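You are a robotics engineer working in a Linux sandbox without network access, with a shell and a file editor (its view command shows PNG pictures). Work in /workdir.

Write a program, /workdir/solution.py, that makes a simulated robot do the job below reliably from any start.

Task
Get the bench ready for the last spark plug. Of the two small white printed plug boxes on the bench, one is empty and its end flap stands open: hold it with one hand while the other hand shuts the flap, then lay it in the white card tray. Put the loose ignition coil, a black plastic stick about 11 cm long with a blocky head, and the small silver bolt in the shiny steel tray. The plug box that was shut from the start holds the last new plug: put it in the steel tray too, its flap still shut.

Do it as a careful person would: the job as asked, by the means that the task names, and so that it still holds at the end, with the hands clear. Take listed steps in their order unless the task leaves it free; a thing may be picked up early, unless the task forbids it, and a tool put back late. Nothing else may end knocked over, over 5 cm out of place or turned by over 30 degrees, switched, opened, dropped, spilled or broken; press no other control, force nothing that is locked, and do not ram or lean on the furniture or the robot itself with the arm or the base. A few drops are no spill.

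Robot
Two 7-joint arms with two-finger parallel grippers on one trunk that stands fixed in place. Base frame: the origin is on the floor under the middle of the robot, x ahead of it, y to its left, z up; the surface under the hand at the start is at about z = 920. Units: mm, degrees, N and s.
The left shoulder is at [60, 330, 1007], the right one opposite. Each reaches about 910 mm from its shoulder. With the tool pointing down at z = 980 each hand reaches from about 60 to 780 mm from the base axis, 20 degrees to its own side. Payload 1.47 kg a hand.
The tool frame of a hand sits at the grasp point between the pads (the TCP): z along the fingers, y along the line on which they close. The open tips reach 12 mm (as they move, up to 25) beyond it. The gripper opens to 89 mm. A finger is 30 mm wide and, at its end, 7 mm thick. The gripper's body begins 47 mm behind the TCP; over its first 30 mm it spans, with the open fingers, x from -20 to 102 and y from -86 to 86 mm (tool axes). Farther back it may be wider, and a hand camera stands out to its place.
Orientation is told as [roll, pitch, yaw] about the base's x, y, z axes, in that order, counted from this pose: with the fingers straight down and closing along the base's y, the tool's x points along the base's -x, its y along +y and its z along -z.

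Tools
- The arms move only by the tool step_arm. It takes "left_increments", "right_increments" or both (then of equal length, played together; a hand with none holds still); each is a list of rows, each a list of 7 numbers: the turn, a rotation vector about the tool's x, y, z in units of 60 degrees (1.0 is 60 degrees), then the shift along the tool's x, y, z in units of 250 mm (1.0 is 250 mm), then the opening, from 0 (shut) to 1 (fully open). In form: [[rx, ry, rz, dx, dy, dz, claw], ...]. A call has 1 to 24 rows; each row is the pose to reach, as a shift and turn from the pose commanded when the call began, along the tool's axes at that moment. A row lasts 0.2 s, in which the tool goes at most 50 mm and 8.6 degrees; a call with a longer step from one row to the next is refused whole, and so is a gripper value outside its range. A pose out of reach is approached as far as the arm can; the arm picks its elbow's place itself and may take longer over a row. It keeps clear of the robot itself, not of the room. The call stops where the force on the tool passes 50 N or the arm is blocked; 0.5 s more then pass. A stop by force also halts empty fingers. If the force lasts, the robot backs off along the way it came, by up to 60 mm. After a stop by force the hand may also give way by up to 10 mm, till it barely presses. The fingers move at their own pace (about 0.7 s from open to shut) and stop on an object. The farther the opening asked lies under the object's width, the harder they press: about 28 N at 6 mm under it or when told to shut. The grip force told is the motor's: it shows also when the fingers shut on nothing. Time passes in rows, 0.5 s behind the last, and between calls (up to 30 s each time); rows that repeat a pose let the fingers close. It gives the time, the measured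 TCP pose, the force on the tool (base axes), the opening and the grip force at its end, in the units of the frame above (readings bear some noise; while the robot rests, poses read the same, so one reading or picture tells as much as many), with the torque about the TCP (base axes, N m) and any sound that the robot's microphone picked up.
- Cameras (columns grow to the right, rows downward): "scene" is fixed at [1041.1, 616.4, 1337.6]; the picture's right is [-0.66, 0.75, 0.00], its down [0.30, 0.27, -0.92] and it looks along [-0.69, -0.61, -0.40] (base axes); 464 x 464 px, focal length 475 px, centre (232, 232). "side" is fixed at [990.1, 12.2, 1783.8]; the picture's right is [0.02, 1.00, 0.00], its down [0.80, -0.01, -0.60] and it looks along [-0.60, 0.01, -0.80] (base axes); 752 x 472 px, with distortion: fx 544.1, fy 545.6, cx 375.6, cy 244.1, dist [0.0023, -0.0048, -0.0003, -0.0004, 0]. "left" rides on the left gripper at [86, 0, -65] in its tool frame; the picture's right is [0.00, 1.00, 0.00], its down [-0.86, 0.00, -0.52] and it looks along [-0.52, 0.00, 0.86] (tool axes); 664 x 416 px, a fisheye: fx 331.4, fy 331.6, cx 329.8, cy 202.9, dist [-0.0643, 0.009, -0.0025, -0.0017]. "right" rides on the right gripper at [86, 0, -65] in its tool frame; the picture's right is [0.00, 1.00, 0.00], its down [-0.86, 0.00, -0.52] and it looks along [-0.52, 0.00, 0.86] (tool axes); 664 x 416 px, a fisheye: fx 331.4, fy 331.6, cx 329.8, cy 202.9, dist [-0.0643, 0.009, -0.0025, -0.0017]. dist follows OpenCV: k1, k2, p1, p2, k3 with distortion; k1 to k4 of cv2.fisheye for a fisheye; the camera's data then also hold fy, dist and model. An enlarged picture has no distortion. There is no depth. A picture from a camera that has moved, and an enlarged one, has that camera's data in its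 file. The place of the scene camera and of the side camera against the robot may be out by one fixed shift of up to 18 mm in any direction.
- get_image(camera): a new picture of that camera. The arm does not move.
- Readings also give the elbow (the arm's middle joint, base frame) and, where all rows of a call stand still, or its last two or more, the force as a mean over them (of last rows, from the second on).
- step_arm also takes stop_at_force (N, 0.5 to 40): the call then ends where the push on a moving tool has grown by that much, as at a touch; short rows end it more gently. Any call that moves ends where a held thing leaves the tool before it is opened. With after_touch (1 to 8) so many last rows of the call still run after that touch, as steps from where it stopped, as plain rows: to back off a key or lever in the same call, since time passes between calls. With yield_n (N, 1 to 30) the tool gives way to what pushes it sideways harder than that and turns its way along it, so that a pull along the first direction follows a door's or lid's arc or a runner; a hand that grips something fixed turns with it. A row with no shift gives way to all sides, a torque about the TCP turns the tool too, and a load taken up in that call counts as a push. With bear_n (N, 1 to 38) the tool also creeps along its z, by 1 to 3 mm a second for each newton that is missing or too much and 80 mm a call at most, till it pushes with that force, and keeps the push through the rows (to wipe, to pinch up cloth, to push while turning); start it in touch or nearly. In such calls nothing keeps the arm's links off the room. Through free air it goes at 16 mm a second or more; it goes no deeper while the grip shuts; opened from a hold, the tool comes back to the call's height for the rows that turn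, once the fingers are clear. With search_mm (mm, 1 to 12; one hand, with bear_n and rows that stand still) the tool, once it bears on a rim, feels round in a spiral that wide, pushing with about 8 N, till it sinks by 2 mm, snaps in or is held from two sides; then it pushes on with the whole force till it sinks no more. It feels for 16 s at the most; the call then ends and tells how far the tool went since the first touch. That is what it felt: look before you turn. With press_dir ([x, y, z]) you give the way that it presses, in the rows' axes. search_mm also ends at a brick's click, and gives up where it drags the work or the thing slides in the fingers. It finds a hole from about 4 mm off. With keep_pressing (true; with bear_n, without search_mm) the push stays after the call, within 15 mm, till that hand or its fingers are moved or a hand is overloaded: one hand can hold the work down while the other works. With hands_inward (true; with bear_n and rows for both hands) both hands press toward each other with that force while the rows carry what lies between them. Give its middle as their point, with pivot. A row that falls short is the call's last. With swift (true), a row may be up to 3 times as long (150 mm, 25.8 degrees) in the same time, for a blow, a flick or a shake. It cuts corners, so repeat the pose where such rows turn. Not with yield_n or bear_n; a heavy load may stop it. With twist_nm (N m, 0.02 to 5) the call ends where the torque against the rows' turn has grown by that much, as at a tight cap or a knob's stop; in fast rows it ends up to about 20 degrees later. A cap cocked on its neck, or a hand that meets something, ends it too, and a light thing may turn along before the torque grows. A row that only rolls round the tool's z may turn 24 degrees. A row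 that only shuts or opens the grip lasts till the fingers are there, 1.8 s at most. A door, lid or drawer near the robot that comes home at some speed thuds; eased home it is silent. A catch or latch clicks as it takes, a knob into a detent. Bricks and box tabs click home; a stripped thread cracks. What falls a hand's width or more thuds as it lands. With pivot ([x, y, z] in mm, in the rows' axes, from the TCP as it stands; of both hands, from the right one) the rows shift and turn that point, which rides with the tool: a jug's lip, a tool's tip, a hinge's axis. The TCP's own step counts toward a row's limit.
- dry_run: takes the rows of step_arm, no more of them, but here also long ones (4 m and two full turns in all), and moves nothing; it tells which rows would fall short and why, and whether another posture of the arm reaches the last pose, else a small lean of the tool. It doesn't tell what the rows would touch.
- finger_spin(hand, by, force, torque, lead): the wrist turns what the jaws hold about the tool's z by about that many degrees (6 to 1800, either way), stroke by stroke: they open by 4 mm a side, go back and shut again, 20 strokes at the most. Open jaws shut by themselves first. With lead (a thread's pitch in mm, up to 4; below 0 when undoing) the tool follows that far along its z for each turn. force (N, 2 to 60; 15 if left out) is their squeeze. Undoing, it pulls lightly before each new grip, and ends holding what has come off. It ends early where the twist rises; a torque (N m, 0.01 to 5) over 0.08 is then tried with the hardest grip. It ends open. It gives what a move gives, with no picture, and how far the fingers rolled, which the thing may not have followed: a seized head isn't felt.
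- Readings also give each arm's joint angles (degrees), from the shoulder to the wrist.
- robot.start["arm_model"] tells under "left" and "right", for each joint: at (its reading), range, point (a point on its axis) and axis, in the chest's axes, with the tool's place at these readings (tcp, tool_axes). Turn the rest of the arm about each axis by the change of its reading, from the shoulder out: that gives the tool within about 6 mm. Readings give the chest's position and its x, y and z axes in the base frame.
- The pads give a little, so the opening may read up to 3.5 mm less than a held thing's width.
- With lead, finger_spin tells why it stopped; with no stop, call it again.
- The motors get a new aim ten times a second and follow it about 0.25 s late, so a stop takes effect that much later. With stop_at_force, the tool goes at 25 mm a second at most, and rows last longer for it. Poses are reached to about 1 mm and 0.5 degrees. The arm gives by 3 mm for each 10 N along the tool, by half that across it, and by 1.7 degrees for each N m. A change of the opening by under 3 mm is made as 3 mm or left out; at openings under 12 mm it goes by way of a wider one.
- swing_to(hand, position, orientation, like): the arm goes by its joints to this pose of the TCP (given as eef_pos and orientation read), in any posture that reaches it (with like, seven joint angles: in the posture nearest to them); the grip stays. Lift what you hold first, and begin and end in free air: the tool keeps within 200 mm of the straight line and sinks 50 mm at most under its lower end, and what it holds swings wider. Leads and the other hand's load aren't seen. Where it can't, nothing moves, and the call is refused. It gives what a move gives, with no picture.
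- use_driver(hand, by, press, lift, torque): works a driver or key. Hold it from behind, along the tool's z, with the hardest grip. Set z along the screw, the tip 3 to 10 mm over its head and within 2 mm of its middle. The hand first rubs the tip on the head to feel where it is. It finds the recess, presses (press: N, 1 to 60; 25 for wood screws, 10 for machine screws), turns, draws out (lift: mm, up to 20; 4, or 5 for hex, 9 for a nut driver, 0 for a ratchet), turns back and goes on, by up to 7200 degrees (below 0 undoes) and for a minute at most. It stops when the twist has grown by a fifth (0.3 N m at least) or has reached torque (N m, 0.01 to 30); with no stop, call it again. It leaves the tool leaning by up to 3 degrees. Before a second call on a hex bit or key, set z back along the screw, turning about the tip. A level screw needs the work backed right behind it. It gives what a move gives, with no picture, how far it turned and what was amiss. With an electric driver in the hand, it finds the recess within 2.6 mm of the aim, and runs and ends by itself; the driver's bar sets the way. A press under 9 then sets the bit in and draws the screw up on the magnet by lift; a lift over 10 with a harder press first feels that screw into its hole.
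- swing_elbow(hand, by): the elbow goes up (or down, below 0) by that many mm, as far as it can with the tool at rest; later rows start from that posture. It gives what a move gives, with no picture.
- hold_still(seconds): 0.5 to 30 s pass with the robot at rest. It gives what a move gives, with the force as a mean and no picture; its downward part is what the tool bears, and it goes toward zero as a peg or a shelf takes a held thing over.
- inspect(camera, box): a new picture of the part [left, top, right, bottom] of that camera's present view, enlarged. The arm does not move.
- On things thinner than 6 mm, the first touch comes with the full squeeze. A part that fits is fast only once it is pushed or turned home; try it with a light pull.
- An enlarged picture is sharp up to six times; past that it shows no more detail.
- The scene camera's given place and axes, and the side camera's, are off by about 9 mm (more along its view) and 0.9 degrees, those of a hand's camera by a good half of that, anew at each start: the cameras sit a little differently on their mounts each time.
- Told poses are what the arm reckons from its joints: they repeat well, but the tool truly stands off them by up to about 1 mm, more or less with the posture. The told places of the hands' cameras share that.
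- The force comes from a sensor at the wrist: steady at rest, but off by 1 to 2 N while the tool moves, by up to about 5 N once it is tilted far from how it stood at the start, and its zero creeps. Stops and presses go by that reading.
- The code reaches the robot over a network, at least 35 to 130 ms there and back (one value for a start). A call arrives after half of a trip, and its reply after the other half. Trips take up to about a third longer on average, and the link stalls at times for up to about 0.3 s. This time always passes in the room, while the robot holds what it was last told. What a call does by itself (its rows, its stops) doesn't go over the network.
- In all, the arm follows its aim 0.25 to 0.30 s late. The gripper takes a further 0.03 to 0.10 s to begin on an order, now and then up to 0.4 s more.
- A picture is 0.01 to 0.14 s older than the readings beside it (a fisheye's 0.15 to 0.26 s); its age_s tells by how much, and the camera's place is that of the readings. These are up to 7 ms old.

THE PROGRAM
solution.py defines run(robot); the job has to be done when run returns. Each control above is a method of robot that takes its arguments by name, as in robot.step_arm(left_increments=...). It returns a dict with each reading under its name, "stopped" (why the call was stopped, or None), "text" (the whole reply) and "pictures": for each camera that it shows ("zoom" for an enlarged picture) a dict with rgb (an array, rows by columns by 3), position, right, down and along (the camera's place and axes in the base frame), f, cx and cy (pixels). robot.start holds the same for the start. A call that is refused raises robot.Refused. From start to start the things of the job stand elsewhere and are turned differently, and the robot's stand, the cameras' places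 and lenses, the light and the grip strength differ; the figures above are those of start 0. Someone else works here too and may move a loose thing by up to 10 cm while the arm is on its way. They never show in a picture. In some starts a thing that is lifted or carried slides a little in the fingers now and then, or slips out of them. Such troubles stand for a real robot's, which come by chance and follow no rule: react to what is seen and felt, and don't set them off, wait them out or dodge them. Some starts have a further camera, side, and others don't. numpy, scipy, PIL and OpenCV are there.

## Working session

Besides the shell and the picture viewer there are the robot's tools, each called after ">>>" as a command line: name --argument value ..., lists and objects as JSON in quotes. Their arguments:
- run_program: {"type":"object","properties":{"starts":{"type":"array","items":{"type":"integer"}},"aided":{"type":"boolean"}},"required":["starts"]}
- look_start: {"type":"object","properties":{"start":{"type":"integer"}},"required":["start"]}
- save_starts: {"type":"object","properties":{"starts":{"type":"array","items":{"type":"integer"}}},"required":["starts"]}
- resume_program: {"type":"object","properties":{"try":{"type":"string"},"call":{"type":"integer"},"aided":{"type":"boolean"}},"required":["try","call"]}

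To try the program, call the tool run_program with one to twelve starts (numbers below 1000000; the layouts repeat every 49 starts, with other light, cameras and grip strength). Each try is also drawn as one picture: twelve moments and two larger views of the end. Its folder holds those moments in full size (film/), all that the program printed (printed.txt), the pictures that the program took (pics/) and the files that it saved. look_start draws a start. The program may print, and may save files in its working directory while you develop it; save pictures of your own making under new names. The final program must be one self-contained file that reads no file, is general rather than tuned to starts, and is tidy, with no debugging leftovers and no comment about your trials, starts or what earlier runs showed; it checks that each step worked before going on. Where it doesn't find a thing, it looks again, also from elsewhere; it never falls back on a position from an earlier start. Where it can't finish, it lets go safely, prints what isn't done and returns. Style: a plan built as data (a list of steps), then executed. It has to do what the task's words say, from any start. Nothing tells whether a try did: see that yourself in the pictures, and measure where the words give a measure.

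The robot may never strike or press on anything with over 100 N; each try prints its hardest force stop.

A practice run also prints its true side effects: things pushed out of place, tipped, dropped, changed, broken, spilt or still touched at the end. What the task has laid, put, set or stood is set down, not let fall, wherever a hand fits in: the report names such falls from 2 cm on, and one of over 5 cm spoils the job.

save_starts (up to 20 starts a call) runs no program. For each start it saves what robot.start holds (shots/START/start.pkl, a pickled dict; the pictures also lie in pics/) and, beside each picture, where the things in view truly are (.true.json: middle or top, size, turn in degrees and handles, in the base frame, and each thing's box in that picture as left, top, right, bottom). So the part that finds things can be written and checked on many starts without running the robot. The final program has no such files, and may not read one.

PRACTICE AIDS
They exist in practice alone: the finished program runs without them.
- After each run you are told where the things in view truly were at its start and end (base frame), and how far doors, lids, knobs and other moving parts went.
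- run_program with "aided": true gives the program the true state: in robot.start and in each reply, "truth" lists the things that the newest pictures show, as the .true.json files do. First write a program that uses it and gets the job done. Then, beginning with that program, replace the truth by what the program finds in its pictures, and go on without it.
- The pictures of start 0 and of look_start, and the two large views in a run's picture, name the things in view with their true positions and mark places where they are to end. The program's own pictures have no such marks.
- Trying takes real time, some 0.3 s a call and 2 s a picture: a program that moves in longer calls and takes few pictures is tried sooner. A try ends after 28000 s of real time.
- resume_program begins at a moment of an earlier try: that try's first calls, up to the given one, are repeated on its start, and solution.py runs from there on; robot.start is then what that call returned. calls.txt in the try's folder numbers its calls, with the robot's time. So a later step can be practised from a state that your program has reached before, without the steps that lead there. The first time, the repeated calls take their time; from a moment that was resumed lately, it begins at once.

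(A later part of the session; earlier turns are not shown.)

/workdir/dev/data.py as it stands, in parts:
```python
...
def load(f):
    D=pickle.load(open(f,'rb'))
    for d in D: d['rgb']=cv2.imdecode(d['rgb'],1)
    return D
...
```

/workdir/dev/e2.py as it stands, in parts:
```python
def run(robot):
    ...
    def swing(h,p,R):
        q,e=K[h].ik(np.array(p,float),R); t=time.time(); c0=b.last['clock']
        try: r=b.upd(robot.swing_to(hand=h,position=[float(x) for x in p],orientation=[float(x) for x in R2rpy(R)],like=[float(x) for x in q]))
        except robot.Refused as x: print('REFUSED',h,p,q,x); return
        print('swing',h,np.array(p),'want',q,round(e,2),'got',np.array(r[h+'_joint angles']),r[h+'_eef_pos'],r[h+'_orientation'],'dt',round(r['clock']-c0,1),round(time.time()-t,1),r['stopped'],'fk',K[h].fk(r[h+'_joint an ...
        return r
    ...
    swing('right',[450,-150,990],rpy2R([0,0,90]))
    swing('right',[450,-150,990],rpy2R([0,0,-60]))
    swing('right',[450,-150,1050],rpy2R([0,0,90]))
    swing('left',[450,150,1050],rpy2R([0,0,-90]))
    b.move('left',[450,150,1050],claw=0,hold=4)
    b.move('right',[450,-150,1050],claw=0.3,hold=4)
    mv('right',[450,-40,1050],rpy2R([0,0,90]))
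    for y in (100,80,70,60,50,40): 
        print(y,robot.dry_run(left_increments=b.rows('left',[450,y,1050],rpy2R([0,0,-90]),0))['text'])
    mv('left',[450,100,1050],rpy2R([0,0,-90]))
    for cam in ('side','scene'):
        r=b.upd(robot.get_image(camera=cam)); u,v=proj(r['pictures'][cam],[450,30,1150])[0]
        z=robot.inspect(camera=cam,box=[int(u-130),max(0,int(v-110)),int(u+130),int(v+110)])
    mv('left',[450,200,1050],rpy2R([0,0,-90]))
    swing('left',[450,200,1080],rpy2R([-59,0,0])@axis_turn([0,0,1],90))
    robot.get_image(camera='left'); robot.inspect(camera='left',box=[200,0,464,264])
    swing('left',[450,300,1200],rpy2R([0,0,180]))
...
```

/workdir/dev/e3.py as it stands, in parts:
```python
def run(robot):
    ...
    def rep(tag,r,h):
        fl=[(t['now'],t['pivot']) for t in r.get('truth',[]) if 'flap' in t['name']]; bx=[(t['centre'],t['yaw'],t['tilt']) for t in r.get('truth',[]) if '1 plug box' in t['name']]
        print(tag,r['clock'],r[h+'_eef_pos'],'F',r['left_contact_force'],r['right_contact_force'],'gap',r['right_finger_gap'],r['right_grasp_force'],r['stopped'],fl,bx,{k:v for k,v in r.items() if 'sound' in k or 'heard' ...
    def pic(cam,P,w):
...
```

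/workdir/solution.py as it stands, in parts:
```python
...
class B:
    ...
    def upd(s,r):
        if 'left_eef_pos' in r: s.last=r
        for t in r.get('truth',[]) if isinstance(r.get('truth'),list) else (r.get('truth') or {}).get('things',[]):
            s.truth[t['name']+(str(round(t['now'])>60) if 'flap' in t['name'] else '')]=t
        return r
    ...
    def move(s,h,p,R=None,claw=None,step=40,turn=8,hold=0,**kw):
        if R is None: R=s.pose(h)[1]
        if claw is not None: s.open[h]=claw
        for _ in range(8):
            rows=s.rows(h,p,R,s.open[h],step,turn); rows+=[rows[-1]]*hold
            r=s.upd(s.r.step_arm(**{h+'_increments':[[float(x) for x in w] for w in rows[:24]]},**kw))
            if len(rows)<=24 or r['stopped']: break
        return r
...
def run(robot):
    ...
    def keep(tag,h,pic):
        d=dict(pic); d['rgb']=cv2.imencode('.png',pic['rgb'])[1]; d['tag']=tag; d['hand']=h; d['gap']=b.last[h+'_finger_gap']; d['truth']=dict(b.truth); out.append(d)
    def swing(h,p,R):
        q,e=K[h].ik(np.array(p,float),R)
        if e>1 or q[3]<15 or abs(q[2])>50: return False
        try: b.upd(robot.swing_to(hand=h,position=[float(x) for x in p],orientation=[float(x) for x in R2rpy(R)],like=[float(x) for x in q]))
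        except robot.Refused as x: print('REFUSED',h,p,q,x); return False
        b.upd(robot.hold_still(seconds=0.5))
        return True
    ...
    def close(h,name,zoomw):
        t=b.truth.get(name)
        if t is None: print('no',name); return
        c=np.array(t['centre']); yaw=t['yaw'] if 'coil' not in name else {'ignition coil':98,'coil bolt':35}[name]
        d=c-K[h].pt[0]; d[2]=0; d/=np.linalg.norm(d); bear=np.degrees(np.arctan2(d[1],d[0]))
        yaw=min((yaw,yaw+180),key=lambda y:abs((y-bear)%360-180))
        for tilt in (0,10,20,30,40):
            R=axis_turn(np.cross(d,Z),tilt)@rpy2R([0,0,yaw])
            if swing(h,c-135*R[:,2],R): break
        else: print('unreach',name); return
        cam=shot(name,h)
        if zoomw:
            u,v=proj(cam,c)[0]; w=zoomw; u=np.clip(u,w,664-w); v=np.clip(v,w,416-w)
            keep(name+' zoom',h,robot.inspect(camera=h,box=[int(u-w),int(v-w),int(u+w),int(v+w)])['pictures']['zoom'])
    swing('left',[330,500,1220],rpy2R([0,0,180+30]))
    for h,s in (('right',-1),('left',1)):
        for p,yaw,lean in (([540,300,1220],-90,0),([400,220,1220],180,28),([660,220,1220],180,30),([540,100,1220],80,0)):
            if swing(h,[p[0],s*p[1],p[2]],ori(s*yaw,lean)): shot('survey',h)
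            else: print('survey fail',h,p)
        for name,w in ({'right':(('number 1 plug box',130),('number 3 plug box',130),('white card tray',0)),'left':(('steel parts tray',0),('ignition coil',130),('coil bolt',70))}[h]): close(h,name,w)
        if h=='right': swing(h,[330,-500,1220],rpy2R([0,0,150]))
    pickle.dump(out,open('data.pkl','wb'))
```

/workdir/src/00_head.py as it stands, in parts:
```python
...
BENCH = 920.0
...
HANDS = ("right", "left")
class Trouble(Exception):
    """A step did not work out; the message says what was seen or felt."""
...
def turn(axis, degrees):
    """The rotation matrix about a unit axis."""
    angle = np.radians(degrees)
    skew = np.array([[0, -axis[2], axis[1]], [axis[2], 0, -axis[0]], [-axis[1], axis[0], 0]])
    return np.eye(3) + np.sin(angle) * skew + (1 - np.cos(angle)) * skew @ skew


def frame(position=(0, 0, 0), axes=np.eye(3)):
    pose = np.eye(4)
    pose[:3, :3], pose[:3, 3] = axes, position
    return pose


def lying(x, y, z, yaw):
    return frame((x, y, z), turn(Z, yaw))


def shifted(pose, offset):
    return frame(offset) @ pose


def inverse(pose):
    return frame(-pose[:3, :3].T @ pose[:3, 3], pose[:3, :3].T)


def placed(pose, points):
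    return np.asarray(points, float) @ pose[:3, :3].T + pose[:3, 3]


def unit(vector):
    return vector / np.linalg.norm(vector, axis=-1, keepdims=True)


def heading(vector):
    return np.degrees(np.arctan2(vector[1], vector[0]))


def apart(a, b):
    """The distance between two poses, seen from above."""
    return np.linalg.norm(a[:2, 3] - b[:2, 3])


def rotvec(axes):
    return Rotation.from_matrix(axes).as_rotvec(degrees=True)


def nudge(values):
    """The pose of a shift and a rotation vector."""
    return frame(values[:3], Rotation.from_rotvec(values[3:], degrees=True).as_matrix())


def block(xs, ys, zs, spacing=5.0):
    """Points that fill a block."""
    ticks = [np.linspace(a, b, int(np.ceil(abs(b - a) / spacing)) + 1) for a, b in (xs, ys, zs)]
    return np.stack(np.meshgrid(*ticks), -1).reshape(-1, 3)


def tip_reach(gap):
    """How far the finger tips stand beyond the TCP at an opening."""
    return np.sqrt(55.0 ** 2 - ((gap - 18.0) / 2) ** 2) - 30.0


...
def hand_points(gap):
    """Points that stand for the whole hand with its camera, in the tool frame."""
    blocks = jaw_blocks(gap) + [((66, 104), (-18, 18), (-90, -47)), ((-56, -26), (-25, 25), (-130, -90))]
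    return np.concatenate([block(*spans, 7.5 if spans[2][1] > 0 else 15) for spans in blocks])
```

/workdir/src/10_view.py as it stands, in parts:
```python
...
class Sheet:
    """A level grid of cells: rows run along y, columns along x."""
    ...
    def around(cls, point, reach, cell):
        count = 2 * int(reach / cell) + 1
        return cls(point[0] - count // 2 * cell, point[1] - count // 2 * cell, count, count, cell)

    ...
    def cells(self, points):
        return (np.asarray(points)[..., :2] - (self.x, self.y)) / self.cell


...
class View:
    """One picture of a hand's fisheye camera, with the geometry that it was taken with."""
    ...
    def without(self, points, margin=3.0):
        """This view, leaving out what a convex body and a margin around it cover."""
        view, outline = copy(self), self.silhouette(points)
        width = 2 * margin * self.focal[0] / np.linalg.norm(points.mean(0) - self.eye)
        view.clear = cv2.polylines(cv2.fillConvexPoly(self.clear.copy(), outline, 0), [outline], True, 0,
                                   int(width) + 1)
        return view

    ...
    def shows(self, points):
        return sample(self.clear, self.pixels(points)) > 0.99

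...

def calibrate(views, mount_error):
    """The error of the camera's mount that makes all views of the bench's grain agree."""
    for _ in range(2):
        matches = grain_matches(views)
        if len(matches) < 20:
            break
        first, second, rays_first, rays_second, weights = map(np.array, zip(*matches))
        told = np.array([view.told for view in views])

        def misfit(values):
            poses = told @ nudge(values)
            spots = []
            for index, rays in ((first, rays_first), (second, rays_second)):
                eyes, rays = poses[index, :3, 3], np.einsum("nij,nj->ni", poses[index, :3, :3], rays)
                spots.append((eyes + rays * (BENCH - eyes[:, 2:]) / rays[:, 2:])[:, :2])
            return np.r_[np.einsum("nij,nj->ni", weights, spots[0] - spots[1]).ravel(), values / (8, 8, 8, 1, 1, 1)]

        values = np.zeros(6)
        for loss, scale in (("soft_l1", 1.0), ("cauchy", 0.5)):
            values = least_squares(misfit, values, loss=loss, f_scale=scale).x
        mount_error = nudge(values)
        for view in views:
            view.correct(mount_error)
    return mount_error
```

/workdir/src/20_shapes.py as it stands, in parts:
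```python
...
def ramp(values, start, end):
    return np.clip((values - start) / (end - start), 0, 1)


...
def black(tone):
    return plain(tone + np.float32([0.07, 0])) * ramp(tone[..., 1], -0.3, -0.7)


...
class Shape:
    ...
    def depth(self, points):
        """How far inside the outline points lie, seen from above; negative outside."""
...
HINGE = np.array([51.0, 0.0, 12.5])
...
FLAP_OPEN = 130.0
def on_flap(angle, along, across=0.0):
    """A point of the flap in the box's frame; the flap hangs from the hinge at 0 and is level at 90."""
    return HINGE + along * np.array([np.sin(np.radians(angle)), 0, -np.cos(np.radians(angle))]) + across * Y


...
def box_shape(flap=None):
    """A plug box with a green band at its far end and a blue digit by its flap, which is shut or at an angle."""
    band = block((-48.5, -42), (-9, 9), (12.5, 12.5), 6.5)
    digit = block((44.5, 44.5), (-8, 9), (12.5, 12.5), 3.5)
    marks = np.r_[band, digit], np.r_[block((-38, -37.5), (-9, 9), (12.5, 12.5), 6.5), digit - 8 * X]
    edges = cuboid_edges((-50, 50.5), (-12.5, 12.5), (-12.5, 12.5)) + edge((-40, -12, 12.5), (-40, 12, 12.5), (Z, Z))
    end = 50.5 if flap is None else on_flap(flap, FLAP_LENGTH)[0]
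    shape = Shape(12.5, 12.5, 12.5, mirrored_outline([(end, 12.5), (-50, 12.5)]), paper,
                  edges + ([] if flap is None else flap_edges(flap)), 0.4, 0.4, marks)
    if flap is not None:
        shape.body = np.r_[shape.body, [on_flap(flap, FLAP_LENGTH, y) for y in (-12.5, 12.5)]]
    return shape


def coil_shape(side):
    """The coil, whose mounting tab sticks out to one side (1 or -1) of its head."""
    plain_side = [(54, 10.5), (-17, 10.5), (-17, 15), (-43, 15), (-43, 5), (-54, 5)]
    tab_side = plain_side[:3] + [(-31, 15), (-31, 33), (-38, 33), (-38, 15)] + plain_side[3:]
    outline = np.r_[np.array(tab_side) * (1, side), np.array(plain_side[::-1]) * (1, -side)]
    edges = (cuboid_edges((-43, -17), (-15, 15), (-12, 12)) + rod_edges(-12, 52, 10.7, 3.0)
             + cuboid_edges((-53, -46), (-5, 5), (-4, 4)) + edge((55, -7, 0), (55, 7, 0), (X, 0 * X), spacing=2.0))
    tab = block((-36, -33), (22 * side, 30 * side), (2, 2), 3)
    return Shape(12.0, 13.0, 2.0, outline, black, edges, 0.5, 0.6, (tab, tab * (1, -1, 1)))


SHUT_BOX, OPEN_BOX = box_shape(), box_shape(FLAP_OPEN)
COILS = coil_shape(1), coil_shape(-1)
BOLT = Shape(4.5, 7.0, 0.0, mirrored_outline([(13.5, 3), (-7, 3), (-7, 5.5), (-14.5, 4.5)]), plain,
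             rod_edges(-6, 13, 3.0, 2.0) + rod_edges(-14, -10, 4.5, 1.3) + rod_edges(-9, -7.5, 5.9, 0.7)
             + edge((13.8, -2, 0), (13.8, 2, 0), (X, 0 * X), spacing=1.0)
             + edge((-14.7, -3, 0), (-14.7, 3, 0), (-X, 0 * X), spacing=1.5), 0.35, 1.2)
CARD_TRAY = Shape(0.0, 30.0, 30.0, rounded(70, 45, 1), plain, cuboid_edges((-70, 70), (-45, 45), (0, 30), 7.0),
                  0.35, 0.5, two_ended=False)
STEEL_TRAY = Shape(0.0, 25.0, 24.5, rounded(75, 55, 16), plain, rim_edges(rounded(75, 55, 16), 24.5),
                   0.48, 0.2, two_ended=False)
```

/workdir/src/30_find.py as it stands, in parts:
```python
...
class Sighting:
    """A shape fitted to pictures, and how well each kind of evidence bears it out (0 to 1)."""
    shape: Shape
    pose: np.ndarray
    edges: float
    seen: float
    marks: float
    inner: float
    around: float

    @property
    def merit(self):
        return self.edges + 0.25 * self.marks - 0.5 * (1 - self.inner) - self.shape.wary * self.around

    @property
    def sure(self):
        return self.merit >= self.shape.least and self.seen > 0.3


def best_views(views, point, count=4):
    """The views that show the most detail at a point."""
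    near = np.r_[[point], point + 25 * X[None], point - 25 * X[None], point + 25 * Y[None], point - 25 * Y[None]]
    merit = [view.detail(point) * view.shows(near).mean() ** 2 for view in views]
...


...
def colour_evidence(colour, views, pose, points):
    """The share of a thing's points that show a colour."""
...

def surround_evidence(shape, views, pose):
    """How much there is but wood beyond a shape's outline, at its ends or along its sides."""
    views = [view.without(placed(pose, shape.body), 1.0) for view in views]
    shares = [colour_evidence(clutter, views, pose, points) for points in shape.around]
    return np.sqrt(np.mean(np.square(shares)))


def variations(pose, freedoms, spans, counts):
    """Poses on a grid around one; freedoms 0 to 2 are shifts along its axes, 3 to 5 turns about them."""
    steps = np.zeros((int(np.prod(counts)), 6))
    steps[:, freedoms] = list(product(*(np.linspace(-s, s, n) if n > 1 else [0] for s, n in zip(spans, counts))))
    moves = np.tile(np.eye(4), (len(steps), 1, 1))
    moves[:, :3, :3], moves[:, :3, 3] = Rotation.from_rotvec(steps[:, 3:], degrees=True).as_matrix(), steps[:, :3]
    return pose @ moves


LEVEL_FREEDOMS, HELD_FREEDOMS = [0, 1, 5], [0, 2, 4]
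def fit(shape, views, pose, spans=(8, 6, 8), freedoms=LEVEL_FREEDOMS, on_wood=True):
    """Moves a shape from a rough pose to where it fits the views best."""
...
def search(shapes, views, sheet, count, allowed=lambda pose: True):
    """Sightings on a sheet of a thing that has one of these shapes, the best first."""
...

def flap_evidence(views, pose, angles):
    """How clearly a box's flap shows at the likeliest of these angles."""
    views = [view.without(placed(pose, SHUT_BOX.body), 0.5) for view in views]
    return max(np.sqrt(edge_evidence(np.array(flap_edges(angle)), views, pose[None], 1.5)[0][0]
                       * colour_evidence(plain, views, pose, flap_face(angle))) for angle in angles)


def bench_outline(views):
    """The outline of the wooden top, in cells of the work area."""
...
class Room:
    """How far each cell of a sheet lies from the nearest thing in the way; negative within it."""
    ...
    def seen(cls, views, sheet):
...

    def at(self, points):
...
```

```bash
cd /workdir; python3 - <<'E'
s=open('src/20_shapes.py').read()
s=s.replace("ramp(tone[..., 1], -0.3, -0.7)","ramp(tone[..., 1], -0.1, -0.5)")
s=s.replace("0.35, 0.5, two_ended=False","0.38, 0.3, two_ended=False").replace("black, edges, 0.5, 0.6,","black, edges, 0.58, 0.6,").replace("0.35, 1.2)","0.42, 1.2)").replace("0.4, 0.4, marks","0.44, 0.4, marks")
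open('src/20_shapes.py','w').write(s)
s=open('src/30_find.py').read()
a=s.index("def surround_evidence"); b=s.index("def variations")
s=s[:a]+'''def surround_evidence(shape, views, pose):
    """How much there is but wood beyond a shape's outline, at its ends or along its sides; the unseen counts a bit."""
    beside = [view.without(placed(pose, shape.body), 1.0) for view in views]
    shares = [colour_evidence(clutter, beside, pose, points)
              + 0.3 * (1 - np.any([view.shows(placed(pose, points)) for view in views], 0).mean())
              for points in shape.around]
    return np.sqrt(np.mean(np.square(shares)))


'''+s[b:]
open('src/30_find.py','w').write(s)
s=open('src/00_head.py').read()
s=s.replace('''def nudge(values):''','''def angle_between(a, b):
    return np.linalg.norm(rotvec(a[:3, :3].T @ b[:3, :3]))


def difference(a, b):
    """How far two poses differ, with a degree counted as a millimetre."""
    return np.linalg.norm(a[:3, 3] - b[:3, 3]) + angle_between(a, b)


def between(a, b, share):
    spin = Rotation.from_rotvec(share * rotvec(a[:3, :3].T @ b[:3, :3]), degrees=True).as_matrix()
    return frame(a[:3, 3] + share * (b[:3, 3] - a[:3, 3]), a[:3, :3] @ spin)


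def line(a, b, stride=40.0):
    """The poses of a straight way, one for each row of a move."""
    count = int(max(np.linalg.norm(b[:3, 3] - a[:3, 3]) / stride, angle_between(a, b) / 7.5)) + 1
    return [between(a, b, (k + 1) / count) for k in range(count)]


def facing(yaw, lean=0.0):
    """Tool axes with the fingers down and the camera towards yaw, then leant so that the camera rises."""
    return turn(Z, yaw) @ np.diag([1.0, -1.0, -1.0]) @ turn(Y, lean)


def nudge(values):''')
open('src/00_head.py','w').write(s)
E
cat > src/40_arm.py <<'E'
# ---------------------------------------------------------------- the arms

FULL_GAP = 89.0
CARRY_HEIGHT = BENCH + 45
LOOKOUT_HEIGHT = BENCH + 150
WRIST_BEHIND, WRIST_ASIDE, STRETCH = 247.0, 76.0, 641.0


class Link:
    """The robot's controls, and the readings of its last reply."""

    def __init__(self, robot):
        self.robot, self.readings = robot, robot.start

    def call(self, control, **arguments):
        try:
            self.readings = getattr(self.robot, control)(**arguments)
        except self.robot.Refused as refusal:
            raise Trouble(f"the robot refused {control} ({refusal})") from None
        return self.readings


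class Arm:
    """One arm: its geometry, its moves, its camera and what it holds."""

    def __init__(self, link, name):
        self.link, self.name, self.side = link, name, 1 if name == "left" else -1
        model = link.readings["arm_model"][name]
        chest = frame(link.readings["chest position"], np.array(link.readings["chest axes"]).T)
        self.zero = np.array(model["at"])
        self.limits = np.array(model["range"])
        self.points = placed(chest, model["point"])
        self.axes = unit(np.array(model["axis"]) @ chest[:3, :3].T)
        self.tool = chest @ frame(model["tcp"], Rotation.from_matrix(np.transpose(model["tool_axes"])).as_matrix())
        self.shoulder = self.points[0]
        self.mount_error = np.eye(4)
        self.asked = FULL_GAP
        self.load = self.held = None

    def read(self, name):
        return self.link.readings[f"{self.name}_{name}"]

    @property
    def pose(self):
        axes = Rotation.from_euler("xyz", self.read("orientation"), degrees=True).as_matrix() @ facing(180)
        return frame(self.read("eef_pos"), axes)

    def outward(self, point):
        return unit((point - self.shoulder) * (1, 1, 0))

    def overreach(self, pose):
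        """By how much the wrist would be too far from the shoulder."""
        outward, along = self.outward(pose[:3, 3]), pose[:3, 2]
        wrist = pose[:3, 3] - WRIST_BEHIND * along - WRIST_ASIDE * unit(outward - along * (outward @ along))
        return np.linalg.norm(wrist - self.shoulder) - STRETCH

    def forward(self, joints):
        """The tool's pose at these joint angles, and a point and the axis of each joint."""
        moved, points, axes = np.eye(4), [], []
        for point, axis, angle in zip(self.points, self.axes, joints - self.zero):
            points.append(placed(moved, point))
            axes.append(moved[:3, :3] @ axis)
            spin = turn(axis, angle)
            moved = moved @ frame(point - spin @ point, spin)
        return moved @ self.tool, np.array(points), np.array(axes)

    def posture(self, pose):
        """Joint angles well within their ranges that reach a pose with the elbow up, or None."""
        if self.overreach(pose) > 0:
            return None
        joints = np.array([heading(self.outward(pose[:3, 3])) * self.axes[0, 2], 10, 0, 80, 0, 80, 0])
        now, _, axes = self.forward(joints)
        joints[6] = axes[6, 2] * (heading(pose[:3, 0]) - heading(now[:3, 0]))
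        untwist = np.array([0, 0, 0.03, 0, 0.015, 0, 0]) ** 2
        for _ in range(40):
            now, points, axes = self.forward(joints)
            error = np.r_[pose[:3, 3] - now[:3, 3], 5 * rotvec(pose[:3, :3] @ now[:3, :3].T)]
            slopes = np.r_[np.radians(np.cross(axes, now[:3, 3] - points)).T, 5 * axes.T]
            damping = np.diag(untwist + 1e-3 + 5e-5 * min(error @ error, 1e4))
            step = np.linalg.solve(slopes.T @ slopes + damping, slopes.T @ error - untwist * joints)
            joints = joints + step * min(1, 20 / np.abs(step).max())
            if np.linalg.norm(error) < 0.3:
                break
        joints[6] = (joints[6] + 180) % 360 - 180
        within = (joints > self.limits[:, 0] + 12) & (joints < self.limits[:, 1] - 12)
        return joints if np.linalg.norm(error) < 1 and within.all() and abs(joints[2]) < 40 else None

    def strain(self, pose):
        """A cost that grows near the ends of the arm's reach and of the wrist's turn."""
        joints = self.posture(pose)
        if joints is None:
            return np.inf
        return 6 * ramp(abs(joints[6]), 110, 165) + 2 * ramp(self.overreach(pose), -15, 0) + 0.005 * abs(joints[6])

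    def lookout(self, point, axes, height=LOOKOUT_HEIGHT):
        """A pose that points at a place from a height, as near to these axes as the arm can take."""
        tangent = np.cross(self.outward(point), Z)
        for yaw, tilt in product((0, 15, -15, 45, -45, 180), range(0, 50, 5)):
            turned = turn(tangent, tilt) @ turn(Z, yaw) @ axes
            pose = frame(point + turned[:, 2] * (height - point[2]) / turned[2, 2], turned)
            if turned[2, 2] < -0.5 and self.posture(pose) is not None:
                return pose
        raise Trouble(f"the {self.name} hand cannot look at {point.round()}")

    def hover(self, pose, gap, load=np.empty((0, 3))):
        """The pose, drawn back along the fingers till the hand and a load's points are at carrying height."""
        lowest = placed(pose, np.r_[hand_points(gap), load])[:, 2].min()
        return shifted(pose, pose[:3, 2] * (CARRY_HEIGHT - lowest) / pose[2, 2])

    def load_points(self):
        return placed(self.held, self.load.shape.body) if self.load else np.empty((0, 3))

    def play(self, path, gaps=None, feel=None):
        """Moves through poses; with feel, only till the push on the tool grows by that much. Tells if it touched."""
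        gaps = np.broadcast_to(self.asked if gaps is None else gaps, len(path))
        guard = {"stop_at_force": feel} if feel else {}
        for first in range(0, len(path), 20):
            base = inverse(self.pose)
            rows = [np.r_[rotvec((base @ pose)[:3, :3]) / 60, (base @ pose)[:3, 3] / 250, gap / FULL_GAP].tolist()
                    for pose, gap in zip(path[first:first + 20], gaps[first:])]
            stopped = self.link.call("step_arm", **{f"{self.name}_increments": rows}, **guard)["stopped"]
            self.asked = rows[-1][6] * FULL_GAP
            self.check_load()
            if stopped and not feel:
                raise Trouble(f"the {self.name} arm stopped ({stopped})")
            if stopped:
                return True
        return False

    def glide(self, pose, gap=None, stride=40.0):
        self.play(line(self.pose, pose, stride), gap)
        if difference(self.pose, pose) > 12:
            raise Trouble(f"the {self.name} hand fell short of {pose[:3, 3].round()}")

    def set_gap(self, gap):
        self.play([self.pose], gap)

    def carry(self, goal):
        """Goes to a pose no lower than the carrying height, turning the way round that the wrist allows."""
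        start, joints = self.pose, self.posture(goal)
        if joints is None:
            raise Trouble(f"the {self.name} hand cannot reach {goal[:3, 3].round()}")
        yaws = [heading(self.forward(on_way)[0][:3, 0]) for on_way in np.linspace(self.read("joint angles"), joints, 9)]
        yaw = np.diff(np.unwrap(yaws, period=360)).sum()
        unturned = frame(goal[:3, 3], turn(Z, -yaw) @ goal[:3, :3])
        count = int(max(np.linalg.norm(goal[:3, 3] - start[:3, 3]) / 30, (abs(yaw) + angle_between(start, unturned)) / 7))
        outline, path = np.r_[hand_points(round(self.asked)), self.load_points()], [start]
        for share in np.arange(1, count + 1) / (count + 1):
            pose = between(start, unturned, share)
            pose[:3, :3] = turn(Z, share * yaw) @ pose[:3, :3]
            pose[2, 3] += max(CARRY_HEIGHT - placed(pose, outline)[:, 2].min(), 0)
            pose[:3, 3] -= 1.1 * max(self.overreach(pose), 0) * self.outward(pose[:3, 3])
            path += line(path[-1], pose, 45)
        self.play(path[1:] + line(path[-1], goal, 45))
        if difference(self.pose, goal) > 12:
            raise Trouble(f"the {self.name} hand fell short of {goal[:3, 3].round()}")

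    def rise(self):
        """Draws the hand back along its fingers, and up to where it can swing freely."""
        pose = self.pose
        if pose[2, 3] < LOOKOUT_HEIGHT - 15:
            hover = max(self.hover(pose, round(self.asked), self.load_points()), pose, key=lambda p: p[2, 3])
            below = hover[:3, 3] + hover[:3, 2] * (BENCH + 12 - hover[2, 3]) / hover[2, 2]
            self.play(line(pose, hover, 20) + line(hover, self.lookout(below, hover[:3, :3])))

    def swing(self, goal):
        """Takes the empty hand through free air to a pose, and the arm into its best posture there."""
        if difference(self.pose, goal) < 3:
            return
        self.rise()
        joints = self.posture(goal)
        if joints is None:
            raise Trouble(f"the {self.name} hand cannot reach {goal[:3, 3].round()}")
        angles = Rotation.from_matrix(goal[:3, :3] @ facing(180)).as_euler("xyz", degrees=True)
        try:
            self.link.call("swing_to", hand=self.name, position=goal[:3, 3].tolist(), orientation=angles.tolist(),
                           like=joints.tolist())
        except Trouble:
            self.carry(goal)
        if difference(self.pose, goal) > 12:
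            raise Trouble(f"the {self.name} hand fell short of {goal[:3, 3].round()}")

    def park(self):
        self.swing(frame((330, 500 * self.side, BENCH + 300), facing(30 * self.side)))

    def view(self):
        """The picture of the last reply."""
        return View(self.link.readings["pictures"][self.name], self.pose, self.read("finger_gap"), self.mount_error)

    def look(self):
        self.link.call("hold_still", seconds=0.5)
        self.link.call("get_image", camera=self.name)
        self.check_load()
        return self.view()

    def check_load(self):
        """Notices when the fingers have shut on nothing."""
        if self.load and self.read("finger_gap") < self.asked + 1.5:
            lost = self.let_go()
            raise Trouble(f"the {lost.name} is not between the fingers")

    def let_go(self):
        """Notes that the load now lies under where it was held."""
        thing, pose = self.load, self.pose @ self.held
        thing.pose = lying(*pose[:2, 3], BENCH + thing.shape.rest, heading(pose[:3, 0]))
        self.load = self.held = None
        return thing


E
cat > src/50_plan.py <<'E'
# ---------------------------------------------------------------- choosing grasps and places

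TIP_CLEARANCE = 2.0
RELEASE_PLAY = 7.0
TALLEST = BENCH + 33
TRAY_WALL = 1.5
DETOUR = 25.0


@dataclass(eq=False)
class Thing:
    """Something of the job, and what is known of it.

    It is `width` wide at its `holds` (places along it, the best first) and is gripped with the opening `squeeze`.
    In a tray, the point `anchor` on its axis is best put at `berth`, or at a mirror image of that.
    """
    name: str
    shapes: tuple
    width: float = 0.0
    squeeze: float = 0.0
    holds: tuple = ()
    anchor: float = 0.0
    berth: tuple = (0.0, 0.0)
    shape: Shape = None
    pose: np.ndarray = None
    contents: list = field(default_factory=list)

    def move_to(self, pose):
        """Takes a new pose, and its contents along."""
        for thing in self.contents:
            thing.pose = pose @ inverse(self.pose) @ thing.pose
        self.pose = pose


@dataclass(eq=False)
class Grasp:
    """A way to take a thing. Lean stays in the hold; roll and skew only serve to get at the thing."""
    thing: Thing
    along: float
    flip: float
    lean: float
    roll: float
    skew: float
    play: float
    arm: Arm = None

    @property
    def opening(self):
        skew = np.radians(abs(self.skew))
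        return round((self.thing.width + 30 * np.sin(skew)) / np.cos(skew) + self.play)

    def pose(self, gap):
        """The tool's pose at an opening: pointing at the hold, with the finger tips just clear of the ground."""
        axes = self.thing.pose[:3, :3] @ turn(Z, self.skew) @ turn(X, self.roll) @ facing(self.flip, self.lean)
        lowest = (hand_points(gap)[hand_points(gap)[:, 2] > 0] @ axes[2]).min()
        back = (TIP_CLEARANCE - self.thing.shape.rest - lowest) / axes[2, 2]
        return frame(placed(self.thing.pose, self.along * X) + back * axes[:, 2], axes)

    def held(self):
        """The thing's pose in the tool frame, once the fingers have squared it up."""
        hold = placed(inverse(self.pose(self.thing.width)), placed(self.thing.pose, self.along * X))
        return frame(hold, facing(self.flip, self.lean).T) @ frame(-self.along * X)

    def hover(self):
        return self.arm.hover(self.pose(self.opening), self.opening)

    def awkwardness(self):
        return (1.5 * self.thing.holds.index(self.along) + 0.15 * abs(self.lean) + 0.3 * abs(self.roll)
                + 0.012 * self.roll ** 2 + 0.25 * abs(self.skew) + 0.6 * (16 - self.play))

    def crowding(self, room):
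        """A cost for how near the hand comes to other things, to the bench and to wider parts of this thing."""
        thing = self.thing
        hand = placed(self.pose(self.opening), hand_points(self.opening))
        shut = placed(inverse(self.held()), hand_points(thing.width))
        if hand[:, 2].min() < BENCH or thing.shape.depth(shut[shut[:, 2] < thing.shape.top]).max() > 1.5:
            return np.inf
        body = placed(self.pose(thing.width) @ self.held(), thing.shape.body) if self.skew else hand[:0]
        return 3.0 * max(6 - room.at(np.r_[hand[hand[:, 2] < TALLEST], body]).min(), 0)


def best_grasp(arms, thing, room, onward):
    """The grasp that costs least, together with what `onward` asks for going on from its hold."""
    options = [Grasp(thing, *choice) for choice in product(
        thing.holds, (0, 180), (0, 10, 20, 30, -10), (0, 8, -8, 16, -16, 24, -24), (0, 20, -20, 40, -40), (16, 9))]
    best, least, onward_costs = None, np.inf, {}
    for grasp in sorted(options, key=Grasp.awkwardness):
        if grasp.awkwardness() >= least:
            break
        crowding = None
        for arm in arms:
            grasp.arm = arm
            hover, hold = grasp.hover(), (arm, grasp.along, grasp.flip, grasp.lean)
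            if arm.overreach(hover) > 0 or grasp.awkwardness() + onward_costs.get(hold, 0) >= least:
                continue
            if hold not in onward_costs:
                onward_costs[hold] = min(onward(arm, grasp.held()), DETOUR + 0.05 * abs(grasp.along))
            crowding = grasp.crowding(room) if crowding is None else crowding
            cost = grasp.awkwardness() + onward_costs[hold] + crowding + min(0.1 * difference(arm.pose, hover), 3)
            if cost < least and (cost := cost + arm.strain(hover)) < least:
                best, least = copy(grasp), cost
    if best is None:
        raise Trouble(f"no hand can take the {thing.name} where it lies")
    return best


class Site:
    """The places at which a thing could be laid on a floor, each with a cost, and the room around them."""

    def __init__(self, thing, floor, room, spots, yaws, dislike, wanted):
        self.thing, self.floor, self.room, self.wanted = thing, floor, room, wanted
        self.choices = []
        for yaw in yaws:
            turned = lying(0, 0, thing.shape.rest, yaw)
            costs = dislike(spots, yaw) + self.crowding(spots, placed(turned, thing.shape.body[::2]))
            kept = np.argsort(costs)[:150]
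            self.choices.append((turned, spots[kept], costs[kept]))

    @classmethod
    def in_tray(cls, thing, tray):
        """Things go to their berths, mirrored so as to match the first thing that was put in."""
        sheet = Sheet.around((0, 0), tray.shape.reach + 40, 1.5)
        points = sheet.points(0.0)
        gaps = [-other.shape.depth(placed(inverse(other.pose) @ tray.pose, points)) for other in tray.contents]
        room = Room(sheet, np.min([tray.shape.depth(points) - TRAY_WALL] + gaps, 0))
        mirrors = list(product((1, -1), (1, -1)))
        for first in tray.contents[:1]:
            mirrors = [np.sign(placed(inverse(tray.pose) @ first.pose, first.anchor * X)[:2] * first.berth)]

        def dislike(spots, yaw):
            anchors = (spots + thing.anchor * turn(Z, yaw)[:, 0])[:, None, :2]
            return 0.25 * np.linalg.norm(anchors - np.multiply(mirrors, thing.berth), axis=-1).min(1)

        spots = points[::2, ::2].reshape(-1, 3)
        return cls(thing, shifted(tray.pose, TRAY_WALL * Z), room, spots[tray.shape.depth(spots) > 10],
                   range(0, 360, 90), dislike, 5.0)

    @classmethod
    def on_bench(cls, thing, room, giver, taker):
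        """Free places that both arms reach with ease, near the giver's hand and with the thing's end to the taker."""
        spots = block((300, 650), (-500, 500), (0, 0), 12)
        for arm in (giver, taker):
            spots = spots[np.abs(np.linalg.norm((spots - arm.shoulder)[:, :2], axis=1) - 450) < 170]

        def dislike(spots, yaw):
            return (0.01 * np.linalg.norm((spots - giver.pose[:3, 3])[:, :2], axis=1)
                    + 2 * (1 + taker.outward(spots) @ turn(Z, yaw)[:, 0]))

        return cls(thing, frame(BENCH * Z), room, spots, range(0, 360, 30), dislike, 22.0)

    def crowding(self, spots, points):
        shortfall = np.maximum(self.wanted - self.room.at(spots[:, None] + points).min(1), 0)
        return (5 * shortfall + 4 * shortfall ** 2) / self.wanted ** 1.5 * 2

    def best(self, arm, held):
        """The cost and the tool's pose of the best place for an arm that holds the thing this way."""
        gap, options = round(self.thing.width + RELEASE_PLAY), []
        for turned, spots, costs in self.choices:
            hand = placed(turned @ inverse(held), hand_points(gap))
            costs = costs + self.crowding(spots, hand[hand[:, 2] < max(TALLEST - BENCH, hand[:, 2].min() + 5)])
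            options.append((costs.min(), self.floor @ shifted(turned, spots[costs.argmin()]) @ inverse(held)))
        best, least = None, np.inf
        for cost, pose in sorted(options, key=lambda option: option[0]):
            hover = arm.hover(pose, gap, placed(held, self.thing.shape.body))
            cost += min(0.03 * angle_between(arm.pose, hover), 1.5) if arm.load else 0
            if cost < least and (cost := cost + 2 * arm.strain(hover)) < least:
                best, least = pose, cost
        return least, best


def flap_work_pose(arm, held):
    """Where an arm holds a box for the other hand to shut its flap: midway, with the flap end raised a little."""
    pose = lying(470, 35 * arm.side, 0, -90 * arm.side) @ frame(axes=turn(Y, -15)) @ inverse(held)
    lowest = placed(pose, np.r_[hand_points(SHUT_BOX.top * 2), placed(held, SHUT_BOX.body)])[:, 2].min()
    return shifted(pose, (CARRY_HEIGHT - lowest) * Z)


def frees_flap(held):
    """Whether a hold keeps the hand and its camera well away from a box's flap end."""
    hand = placed(inverse(held), hand_points(SHUT_BOX.top * 2))
    return (hand[:, 0] - 0.3 * hand[:, 2]).max() < 22


E
cat > src/60_job.py <<'E'
# ---------------------------------------------------------------- the job

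SURVEY = [((540, 300), 90, 0), ((400, 220), 0, 28), ((660, 220), 0, 30), ((540, 100), -100, 0)]
WANDER = 130.0


class Job:
    """What is known of the bench, and the skills that the plan calls on."""

    def __init__(self, robot):
        self.link = Link(robot)
        self.right, self.left = self.arms = [Arm(self.link, name) for name in HANDS]
        self.first_views = {arm: [arm.view()] for arm in self.arms}
        self.survey_views, self.recent_views, self.surveys, self.bench = [], [], 0, None
        self.things = {thing.name: thing for thing in (
            Thing("steel tray", (STEEL_TRAY,)),
            Thing("card tray", (CARD_TRAY,)),
            Thing("empty box", (OPEN_BOX,), 25, 20, (-28, -35, -20, -8, 5, 20)),
            Thing("full box", (SHUT_BOX,), 25, 19, (0, 10, -10, 20, -20, 30, -30), 0, (19, 22)),
            Thing("coil", COILS, 21, 14, (3, 10, 18, 28), -30, (-47, -24)),
            Thing("bolt", (BOLT,), 12, 0, (-4, -12, 2), 0, (-48, 31)))}

    def other(self, arm):
        return self.left if arm is self.right else self.right

    def nearest_arm(self, point):
        return min(self.arms, key=lambda arm: np.linalg.norm(arm.shoulder - point))

    def holder(self, thing):
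        return next((arm for arm in self.arms if arm.load is thing), None)

    # ------------------------------------------------------------ seeing

    def survey(self):
        """Looks over the whole bench with each free hand, each time from other places, and finds what is missing."""
        views, offset = [], 30 * np.array([np.sin(2 * self.surveys), np.sin(3 * self.surveys)])
        self.surveys += 1
        for arm in (self.left, self.right):
            if arm.load or self.other(arm).load:
                continue
            self.other(arm).park()
            arm.rise()
            if arm.asked < FULL_GAP:
                arm.set_gap(FULL_GAP)
            own = []
            for place, yaw, lean in SURVEY:
                pose = frame((*(place + offset) * (1, arm.side), BENCH + 300), facing(yaw * arm.side, lean))
                if arm.posture(pose) is not None:
                    arm.swing(pose)
                    own.append(arm.look())
            if arm in self.first_views:
                arm.mount_error = calibrate(own + self.first_views.pop(arm), arm.mount_error)
            views += own
        if not views:
            raise Trouble("no hand is free to look over the bench")
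        self.survey_views, self.recent_views, self.bench = views, [], bench_outline(views)
        for thing in self.things.values():
            if thing.pose is None:
                self.identify(thing)

    def may_lie(self, thing, pose):
        """Whether a place is on the bench, within reach and not that of another thing."""
        others = [other for other in self.things.values()
                  if other is not thing and other.pose is not None and not self.holder(other)]
        return (cv2.pointPolygonTest(self.bench, WORK_AREA.cells(pose[:3, 3]).tolist(), True) > 5
                and np.linalg.norm(self.nearest_arm(pose[:3, 3]).shoulder - pose[:3, 3]) < 920
                and all(other.shape.depth(placed(inverse(other.pose), pose[:3, 3])) < -3
                        for other in others if other not in thing.contents))

    def identify(self, thing):
        """Picks a thing out in the survey; the two boxes are told apart by the flap."""
        boxes = (SHUT_BOX, OPEN_BOX)
        shapes = boxes if thing.shapes[0] in boxes else thing.shapes
        sightings = search(shapes, self.survey_views, WORK_AREA, 5, lambda pose: self.may_lie(thing, pose))
        for sighting in sorted(sightings, key=lambda s: 0.0002 * np.linalg.norm(s.pose[:2, 3]) - s.merit):
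            views = best_views(self.survey_views, sighting.pose[:3, 3])
            if shapes is boxes and (flap_evidence(views, sighting.pose, [FLAP_OPEN]) > 0.5) != (OPEN_BOX in thing.shapes):
                continue
            if sighting.sure:
                thing.shape, thing.pose = thing.shapes[0] if shapes is boxes else sighting.shape, sighting.pose
                return

    def know(self, *things):
        for thing in things:
            if thing.pose is None:
                self.survey()
            if thing.pose is None:
                raise Trouble(f"the {thing.name} is not to be seen on the bench")

    def spot(self, thing, view):
        """Finds a thing in a view, where it was or near there. Tells whether it did."""
        sightings = [fit(thing.shape, [view], thing.pose, (6, 6, 6))]
        sheet = Sheet.around(thing.pose[:3, 3], WANDER + thing.shape.reach, 2.0 if thing.shape.reach > 30 else 1.2)
        sightings += search(thing.shapes, [view], sheet, 2, lambda pose: self.may_lie(thing, pose))
        best = max(sightings, key=lambda s: s.merit - 0.0005 * apart(s.pose, thing.pose) + 0.03 * (s is sightings[0]))
        if best.sure:
            turned = not best.shape.two_ended and angle_between(best.pose, thing.pose) > 90
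            thing.shape = best.shape
            thing.move_to(best.pose @ lying(0, 0, 0, 180 * turned))
        return best.sure

    def look(self, arm):
        """A new view of the bench. What the hand holds is measured in it, and then left out."""
        view = arm.look()
        if arm.load:
            if arm.load.shape is not BOLT:
                sighting = fit(arm.load.shape, [view], arm.pose @ arm.held, (14, 6, 12), HELD_FREEDOMS, on_wood=False)
                if sighting.sure:
                    arm.held = inverse(arm.pose) @ sighting.pose
            view = view.without(placed(arm.pose, arm.load_points()))
        self.recent_views = self.recent_views[-1:] + [view]
        return view

    def sight(self, arm, thing):
        """Makes sure of where a thing is, looking from higher up and from other sides if need be."""
        if self.spot(thing, self.look(arm)):
            return
        point = thing.pose[:3, 3]
        for height, yaw in ((220, 0), (260, 70), (260, -70)):
            pose = arm.lookout(point, facing(heading(arm.outward(point)) + yaw), BENCH + height)
            if arm.load:
                arm.carry(pose)
            else:
                arm.swing(pose)
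                arm.set_gap(FULL_GAP)
            if self.spot(thing, self.look(arm)):
                return
        thing.pose = None
        raise Trouble(f"the {thing.name} is no longer where it was")

    def room(self, sheet, thing=None):
        """The free room on the bench, but for one thing."""
        views = self.survey_views + self.recent_views
        return Room.seen([view.without(placed(thing.pose, thing.shape.body)) for view in views] if thing else views,
                         sheet)

    # ------------------------------------------------------------ taking and laying

    def take(self, thing, onward):
        """Picks a thing up, looking at it anew on the way, with the hold that serves best for what follows."""
        for _ in range(8):
            grasp = best_grasp(self.arms, thing, self.room(Sheet.around(thing.pose[:3, 3], 150, 1.5), thing), onward)
            arm, hover = grasp.arm, grasp.hover()
            if difference(arm.pose, hover) < 9 and abs(arm.asked - grasp.opening) < 1:
                return self.grip(grasp)
            lookout = arm.lookout(placed(thing.pose, grasp.along * X), hover[:3, :3])
            if min(difference(arm.pose, pose) for pose in (hover, lookout)) < 50:
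                arm.glide(hover, grasp.opening)
            else:
                self.other(arm).park()
                arm.rise()
                if arm.asked < FULL_GAP:
                    arm.set_gap(FULL_GAP)
                arm.swing(lookout)
            self.sight(arm, thing)
        raise Trouble(f"the {thing.name} is seen elsewhere at each look")

    def grip(self, grasp):
        arm, thing, hover, low = grasp.arm, grasp.thing, grasp.hover(), grasp.pose(grasp.opening)
        touched = arm.play(line(arm.pose, hover, 4) + line(hover, low, 4.5), feel=7)
        if touched and arm.pose[2, 3] > low[2, 3] + 3:
            raise Trouble(f"the fingers met something above the {thing.name}")
        raised = (arm.pose[2, 3] - low[2, 3] + 1.5) * Z * touched
        gaps = np.arange(thing.width + 2, grasp.opening - 2, 4)[::-1].tolist()
        path = [shifted(grasp.pose(gap), raised) for gap in gaps + gaps[-1:] * 4]
        arm.play(path, gaps + gaps[-1:] + [thing.squeeze] * 3)
        arm.load, arm.held = thing, grasp.held()
        arm.check_load()
        if arm.read("finger_gap") > thing.width + 8:
            arm.let_go()
            arm.set_gap(grasp.opening)
            raise Trouble(f"the fingers hold something wider than the {thing.name}")
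        arm.glide(arm.hover(arm.pose, thing.width, arm.load_points()), stride=12)
        return arm

    def lay(self, arm, site, look):
        """Carries the load to the best place of a site and sets it down. Tells whether the hold allowed that."""
        for looks in range(6):
            cost, pose = site().best(arm, arm.held)
            if cost > 2 * DETOUR:
                return False
            hover = arm.hover(pose, arm.load.width, arm.load_points())
            if looks and difference(arm.pose, hover) < 15:
                self.set_down(arm, hover, pose)
                return True
            arm.carry(hover)
            look()
        raise Trouble(f"the place for the {arm.load.name} is seen elsewhere at each look")

    def set_down(self, arm, hover, pose):
        """Lowers the load till it touches, lets it go and draws the hand back."""
        thing, near, beyond = arm.load, shifted(pose, 6 * Z), shifted(pose, -7 * Z)
        if difference(arm.pose, hover) > 3:
            arm.glide(hover)
        touched = arm.play(line(arm.pose, near, 4.5) + line(near, beyond, 1.4), feel=4)
        if touched and arm.pose[2, 3] > pose[2, 3] + 9:
            arm.glide(hover, stride=12)
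            raise Trouble(f"the {thing.name} met something on its way down")
        rest = shifted(arm.pose, Z * touched)
        arm.let_go()
        arm.play([rest] * 3, thing.width + RELEASE_PLAY)
        arm.glide(hover, stride=10)
        arm.rise()
        arm.set_gap(FULL_GAP)

    def put_aside(self, arm, taker):
        """Lays the load on a free part of the bench, from where an arm can take it anew."""
        thing = arm.load
        if not self.lay(arm, lambda: Site.on_bench(thing, self.room(WORK_AREA), arm, taker), lambda: self.look(arm)):
            raise Trouble(f"there is no free place for the {thing.name}")
        self.sight(arm, thing)

    def lies_in(self, thing, tray, view):
        """Whether a view shows a thing down in a tray."""
        self.spot(tray, view)
        pose = lying(*thing.pose[:2, 3], BENCH + TRAY_WALL + thing.shape.rest, heading(thing.pose[:3, 0]))
        sighting = fit(thing.shape, [view], pose, (14, 14, 21), on_wood=False)
        inside = tray.shape.depth(placed(inverse(tray.pose) @ sighting.pose, thing.shape.body)).min() > -4
        if sighting.sure and inside:
            thing.pose = sighting.pose
        return sighting.sure and inside

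    # ------------------------------------------------------------ the steps of the plan

    def put(self, thing, tray):
        """Puts a thing in a tray, by way of the bench if no one hold reaches both."""
        for _ in range(4):
            self.know(thing, tray)
            arm = self.holder(thing)
            if not arm:
                site = Site.in_tray(thing, tray)
                arm = self.take(thing, lambda arm, held: site.best(arm, held)[0])
            if self.lay(arm, lambda: Site.in_tray(thing, tray), lambda: self.sight(arm, tray)):
                if not self.lies_in(thing, tray, self.look(arm)):
                    print(f"The {thing.name} is not seen in the {tray.name}.")
                tray.contents.append(thing)
                return
            self.put_aside(arm, self.nearest_arm(tray.pose[:3, 3]))
        raise Trouble(f"no hold brings the {thing.name} to the {tray.name}")

    def shut_flap(self, box, tray):
        """One hand holds the box by its far end while the other folds the flap down and presses it home."""
        def onward(arm, held):
            return arm.strain(flap_work_pose(arm, held)) + site.best(arm, held)[0] if frees_flap(held) else np.inf

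        for _ in range(3):
            self.know(box, tray)
            site = Site.in_tray(box, tray)
            arm = self.holder(box) or self.take(box, onward)
            if frees_flap(arm.held):
                arm.carry(flap_work_pose(arm, arm.held))
                self.look(arm)
            if frees_flap(arm.held):
                return self.fold(arm, self.other(arm))
            self.put_aside(arm, self.nearest_arm(box.pose[:3, 3]))
        raise Trouble("no hold leaves the flap free")

    def fold(self, holder, pusher):
        box = holder.load

        def tip_at(point):
            """The pose that has the edge of the shut finger tips at a point of the box's frame."""
            return holder.pose @ holder.held @ frame(point, facing(0, -30)) @ frame((15, 0, -tip_reach(0)))

        away = tip_at(HINGE + (50, 0, 75))
        pusher.set_gap(0)
        pusher.swing(away)
        self.look(holder)
        away, pressed = tip_at(HINGE + (50, 0, 75)), tip_at(HINGE - (4, 0, 17))
        arc = [tip_at(on_flap(angle, 17)) for angle in range(170, 19, -15)]
        try:
            pusher.glide(tip_at(HINGE + (5, 0, 35)))
            if not pusher.play(line(pusher.pose, arc[0], 5) + arc[1:], feel=8):
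                pusher.play(line(pusher.pose, pressed, 1.2), feel=5)
        finally:
            back = shifted(pusher.pose, pressed[:3, :3] @ facing(0, -30).T @ (22, 0, 0))
            pusher.play(line(pusher.pose, back, 10) + line(back, away))
        views = [holder.look(), pusher.look()]
        pusher.park()
        if flap_evidence(views[:1], holder.pose @ holder.held, range(60, 171, 10)) > 0.5:
            raise Trouble("the flap still stands open")
        box.shapes, box.shape = (SHUT_BOX,), SHUT_BOX

    def recover(self):
        """Brings empty hands up into free air."""
        for arm in self.arms:
            if not arm.load:
                arm.rise()

    def let_go_safely(self):
        for arm in self.arms:
            if arm.load:
                self.put_aside(arm, arm)

    def clear_hands(self):
        for arm in self.arms:
            arm.park()


E
cat > src/70_run.py <<'E'
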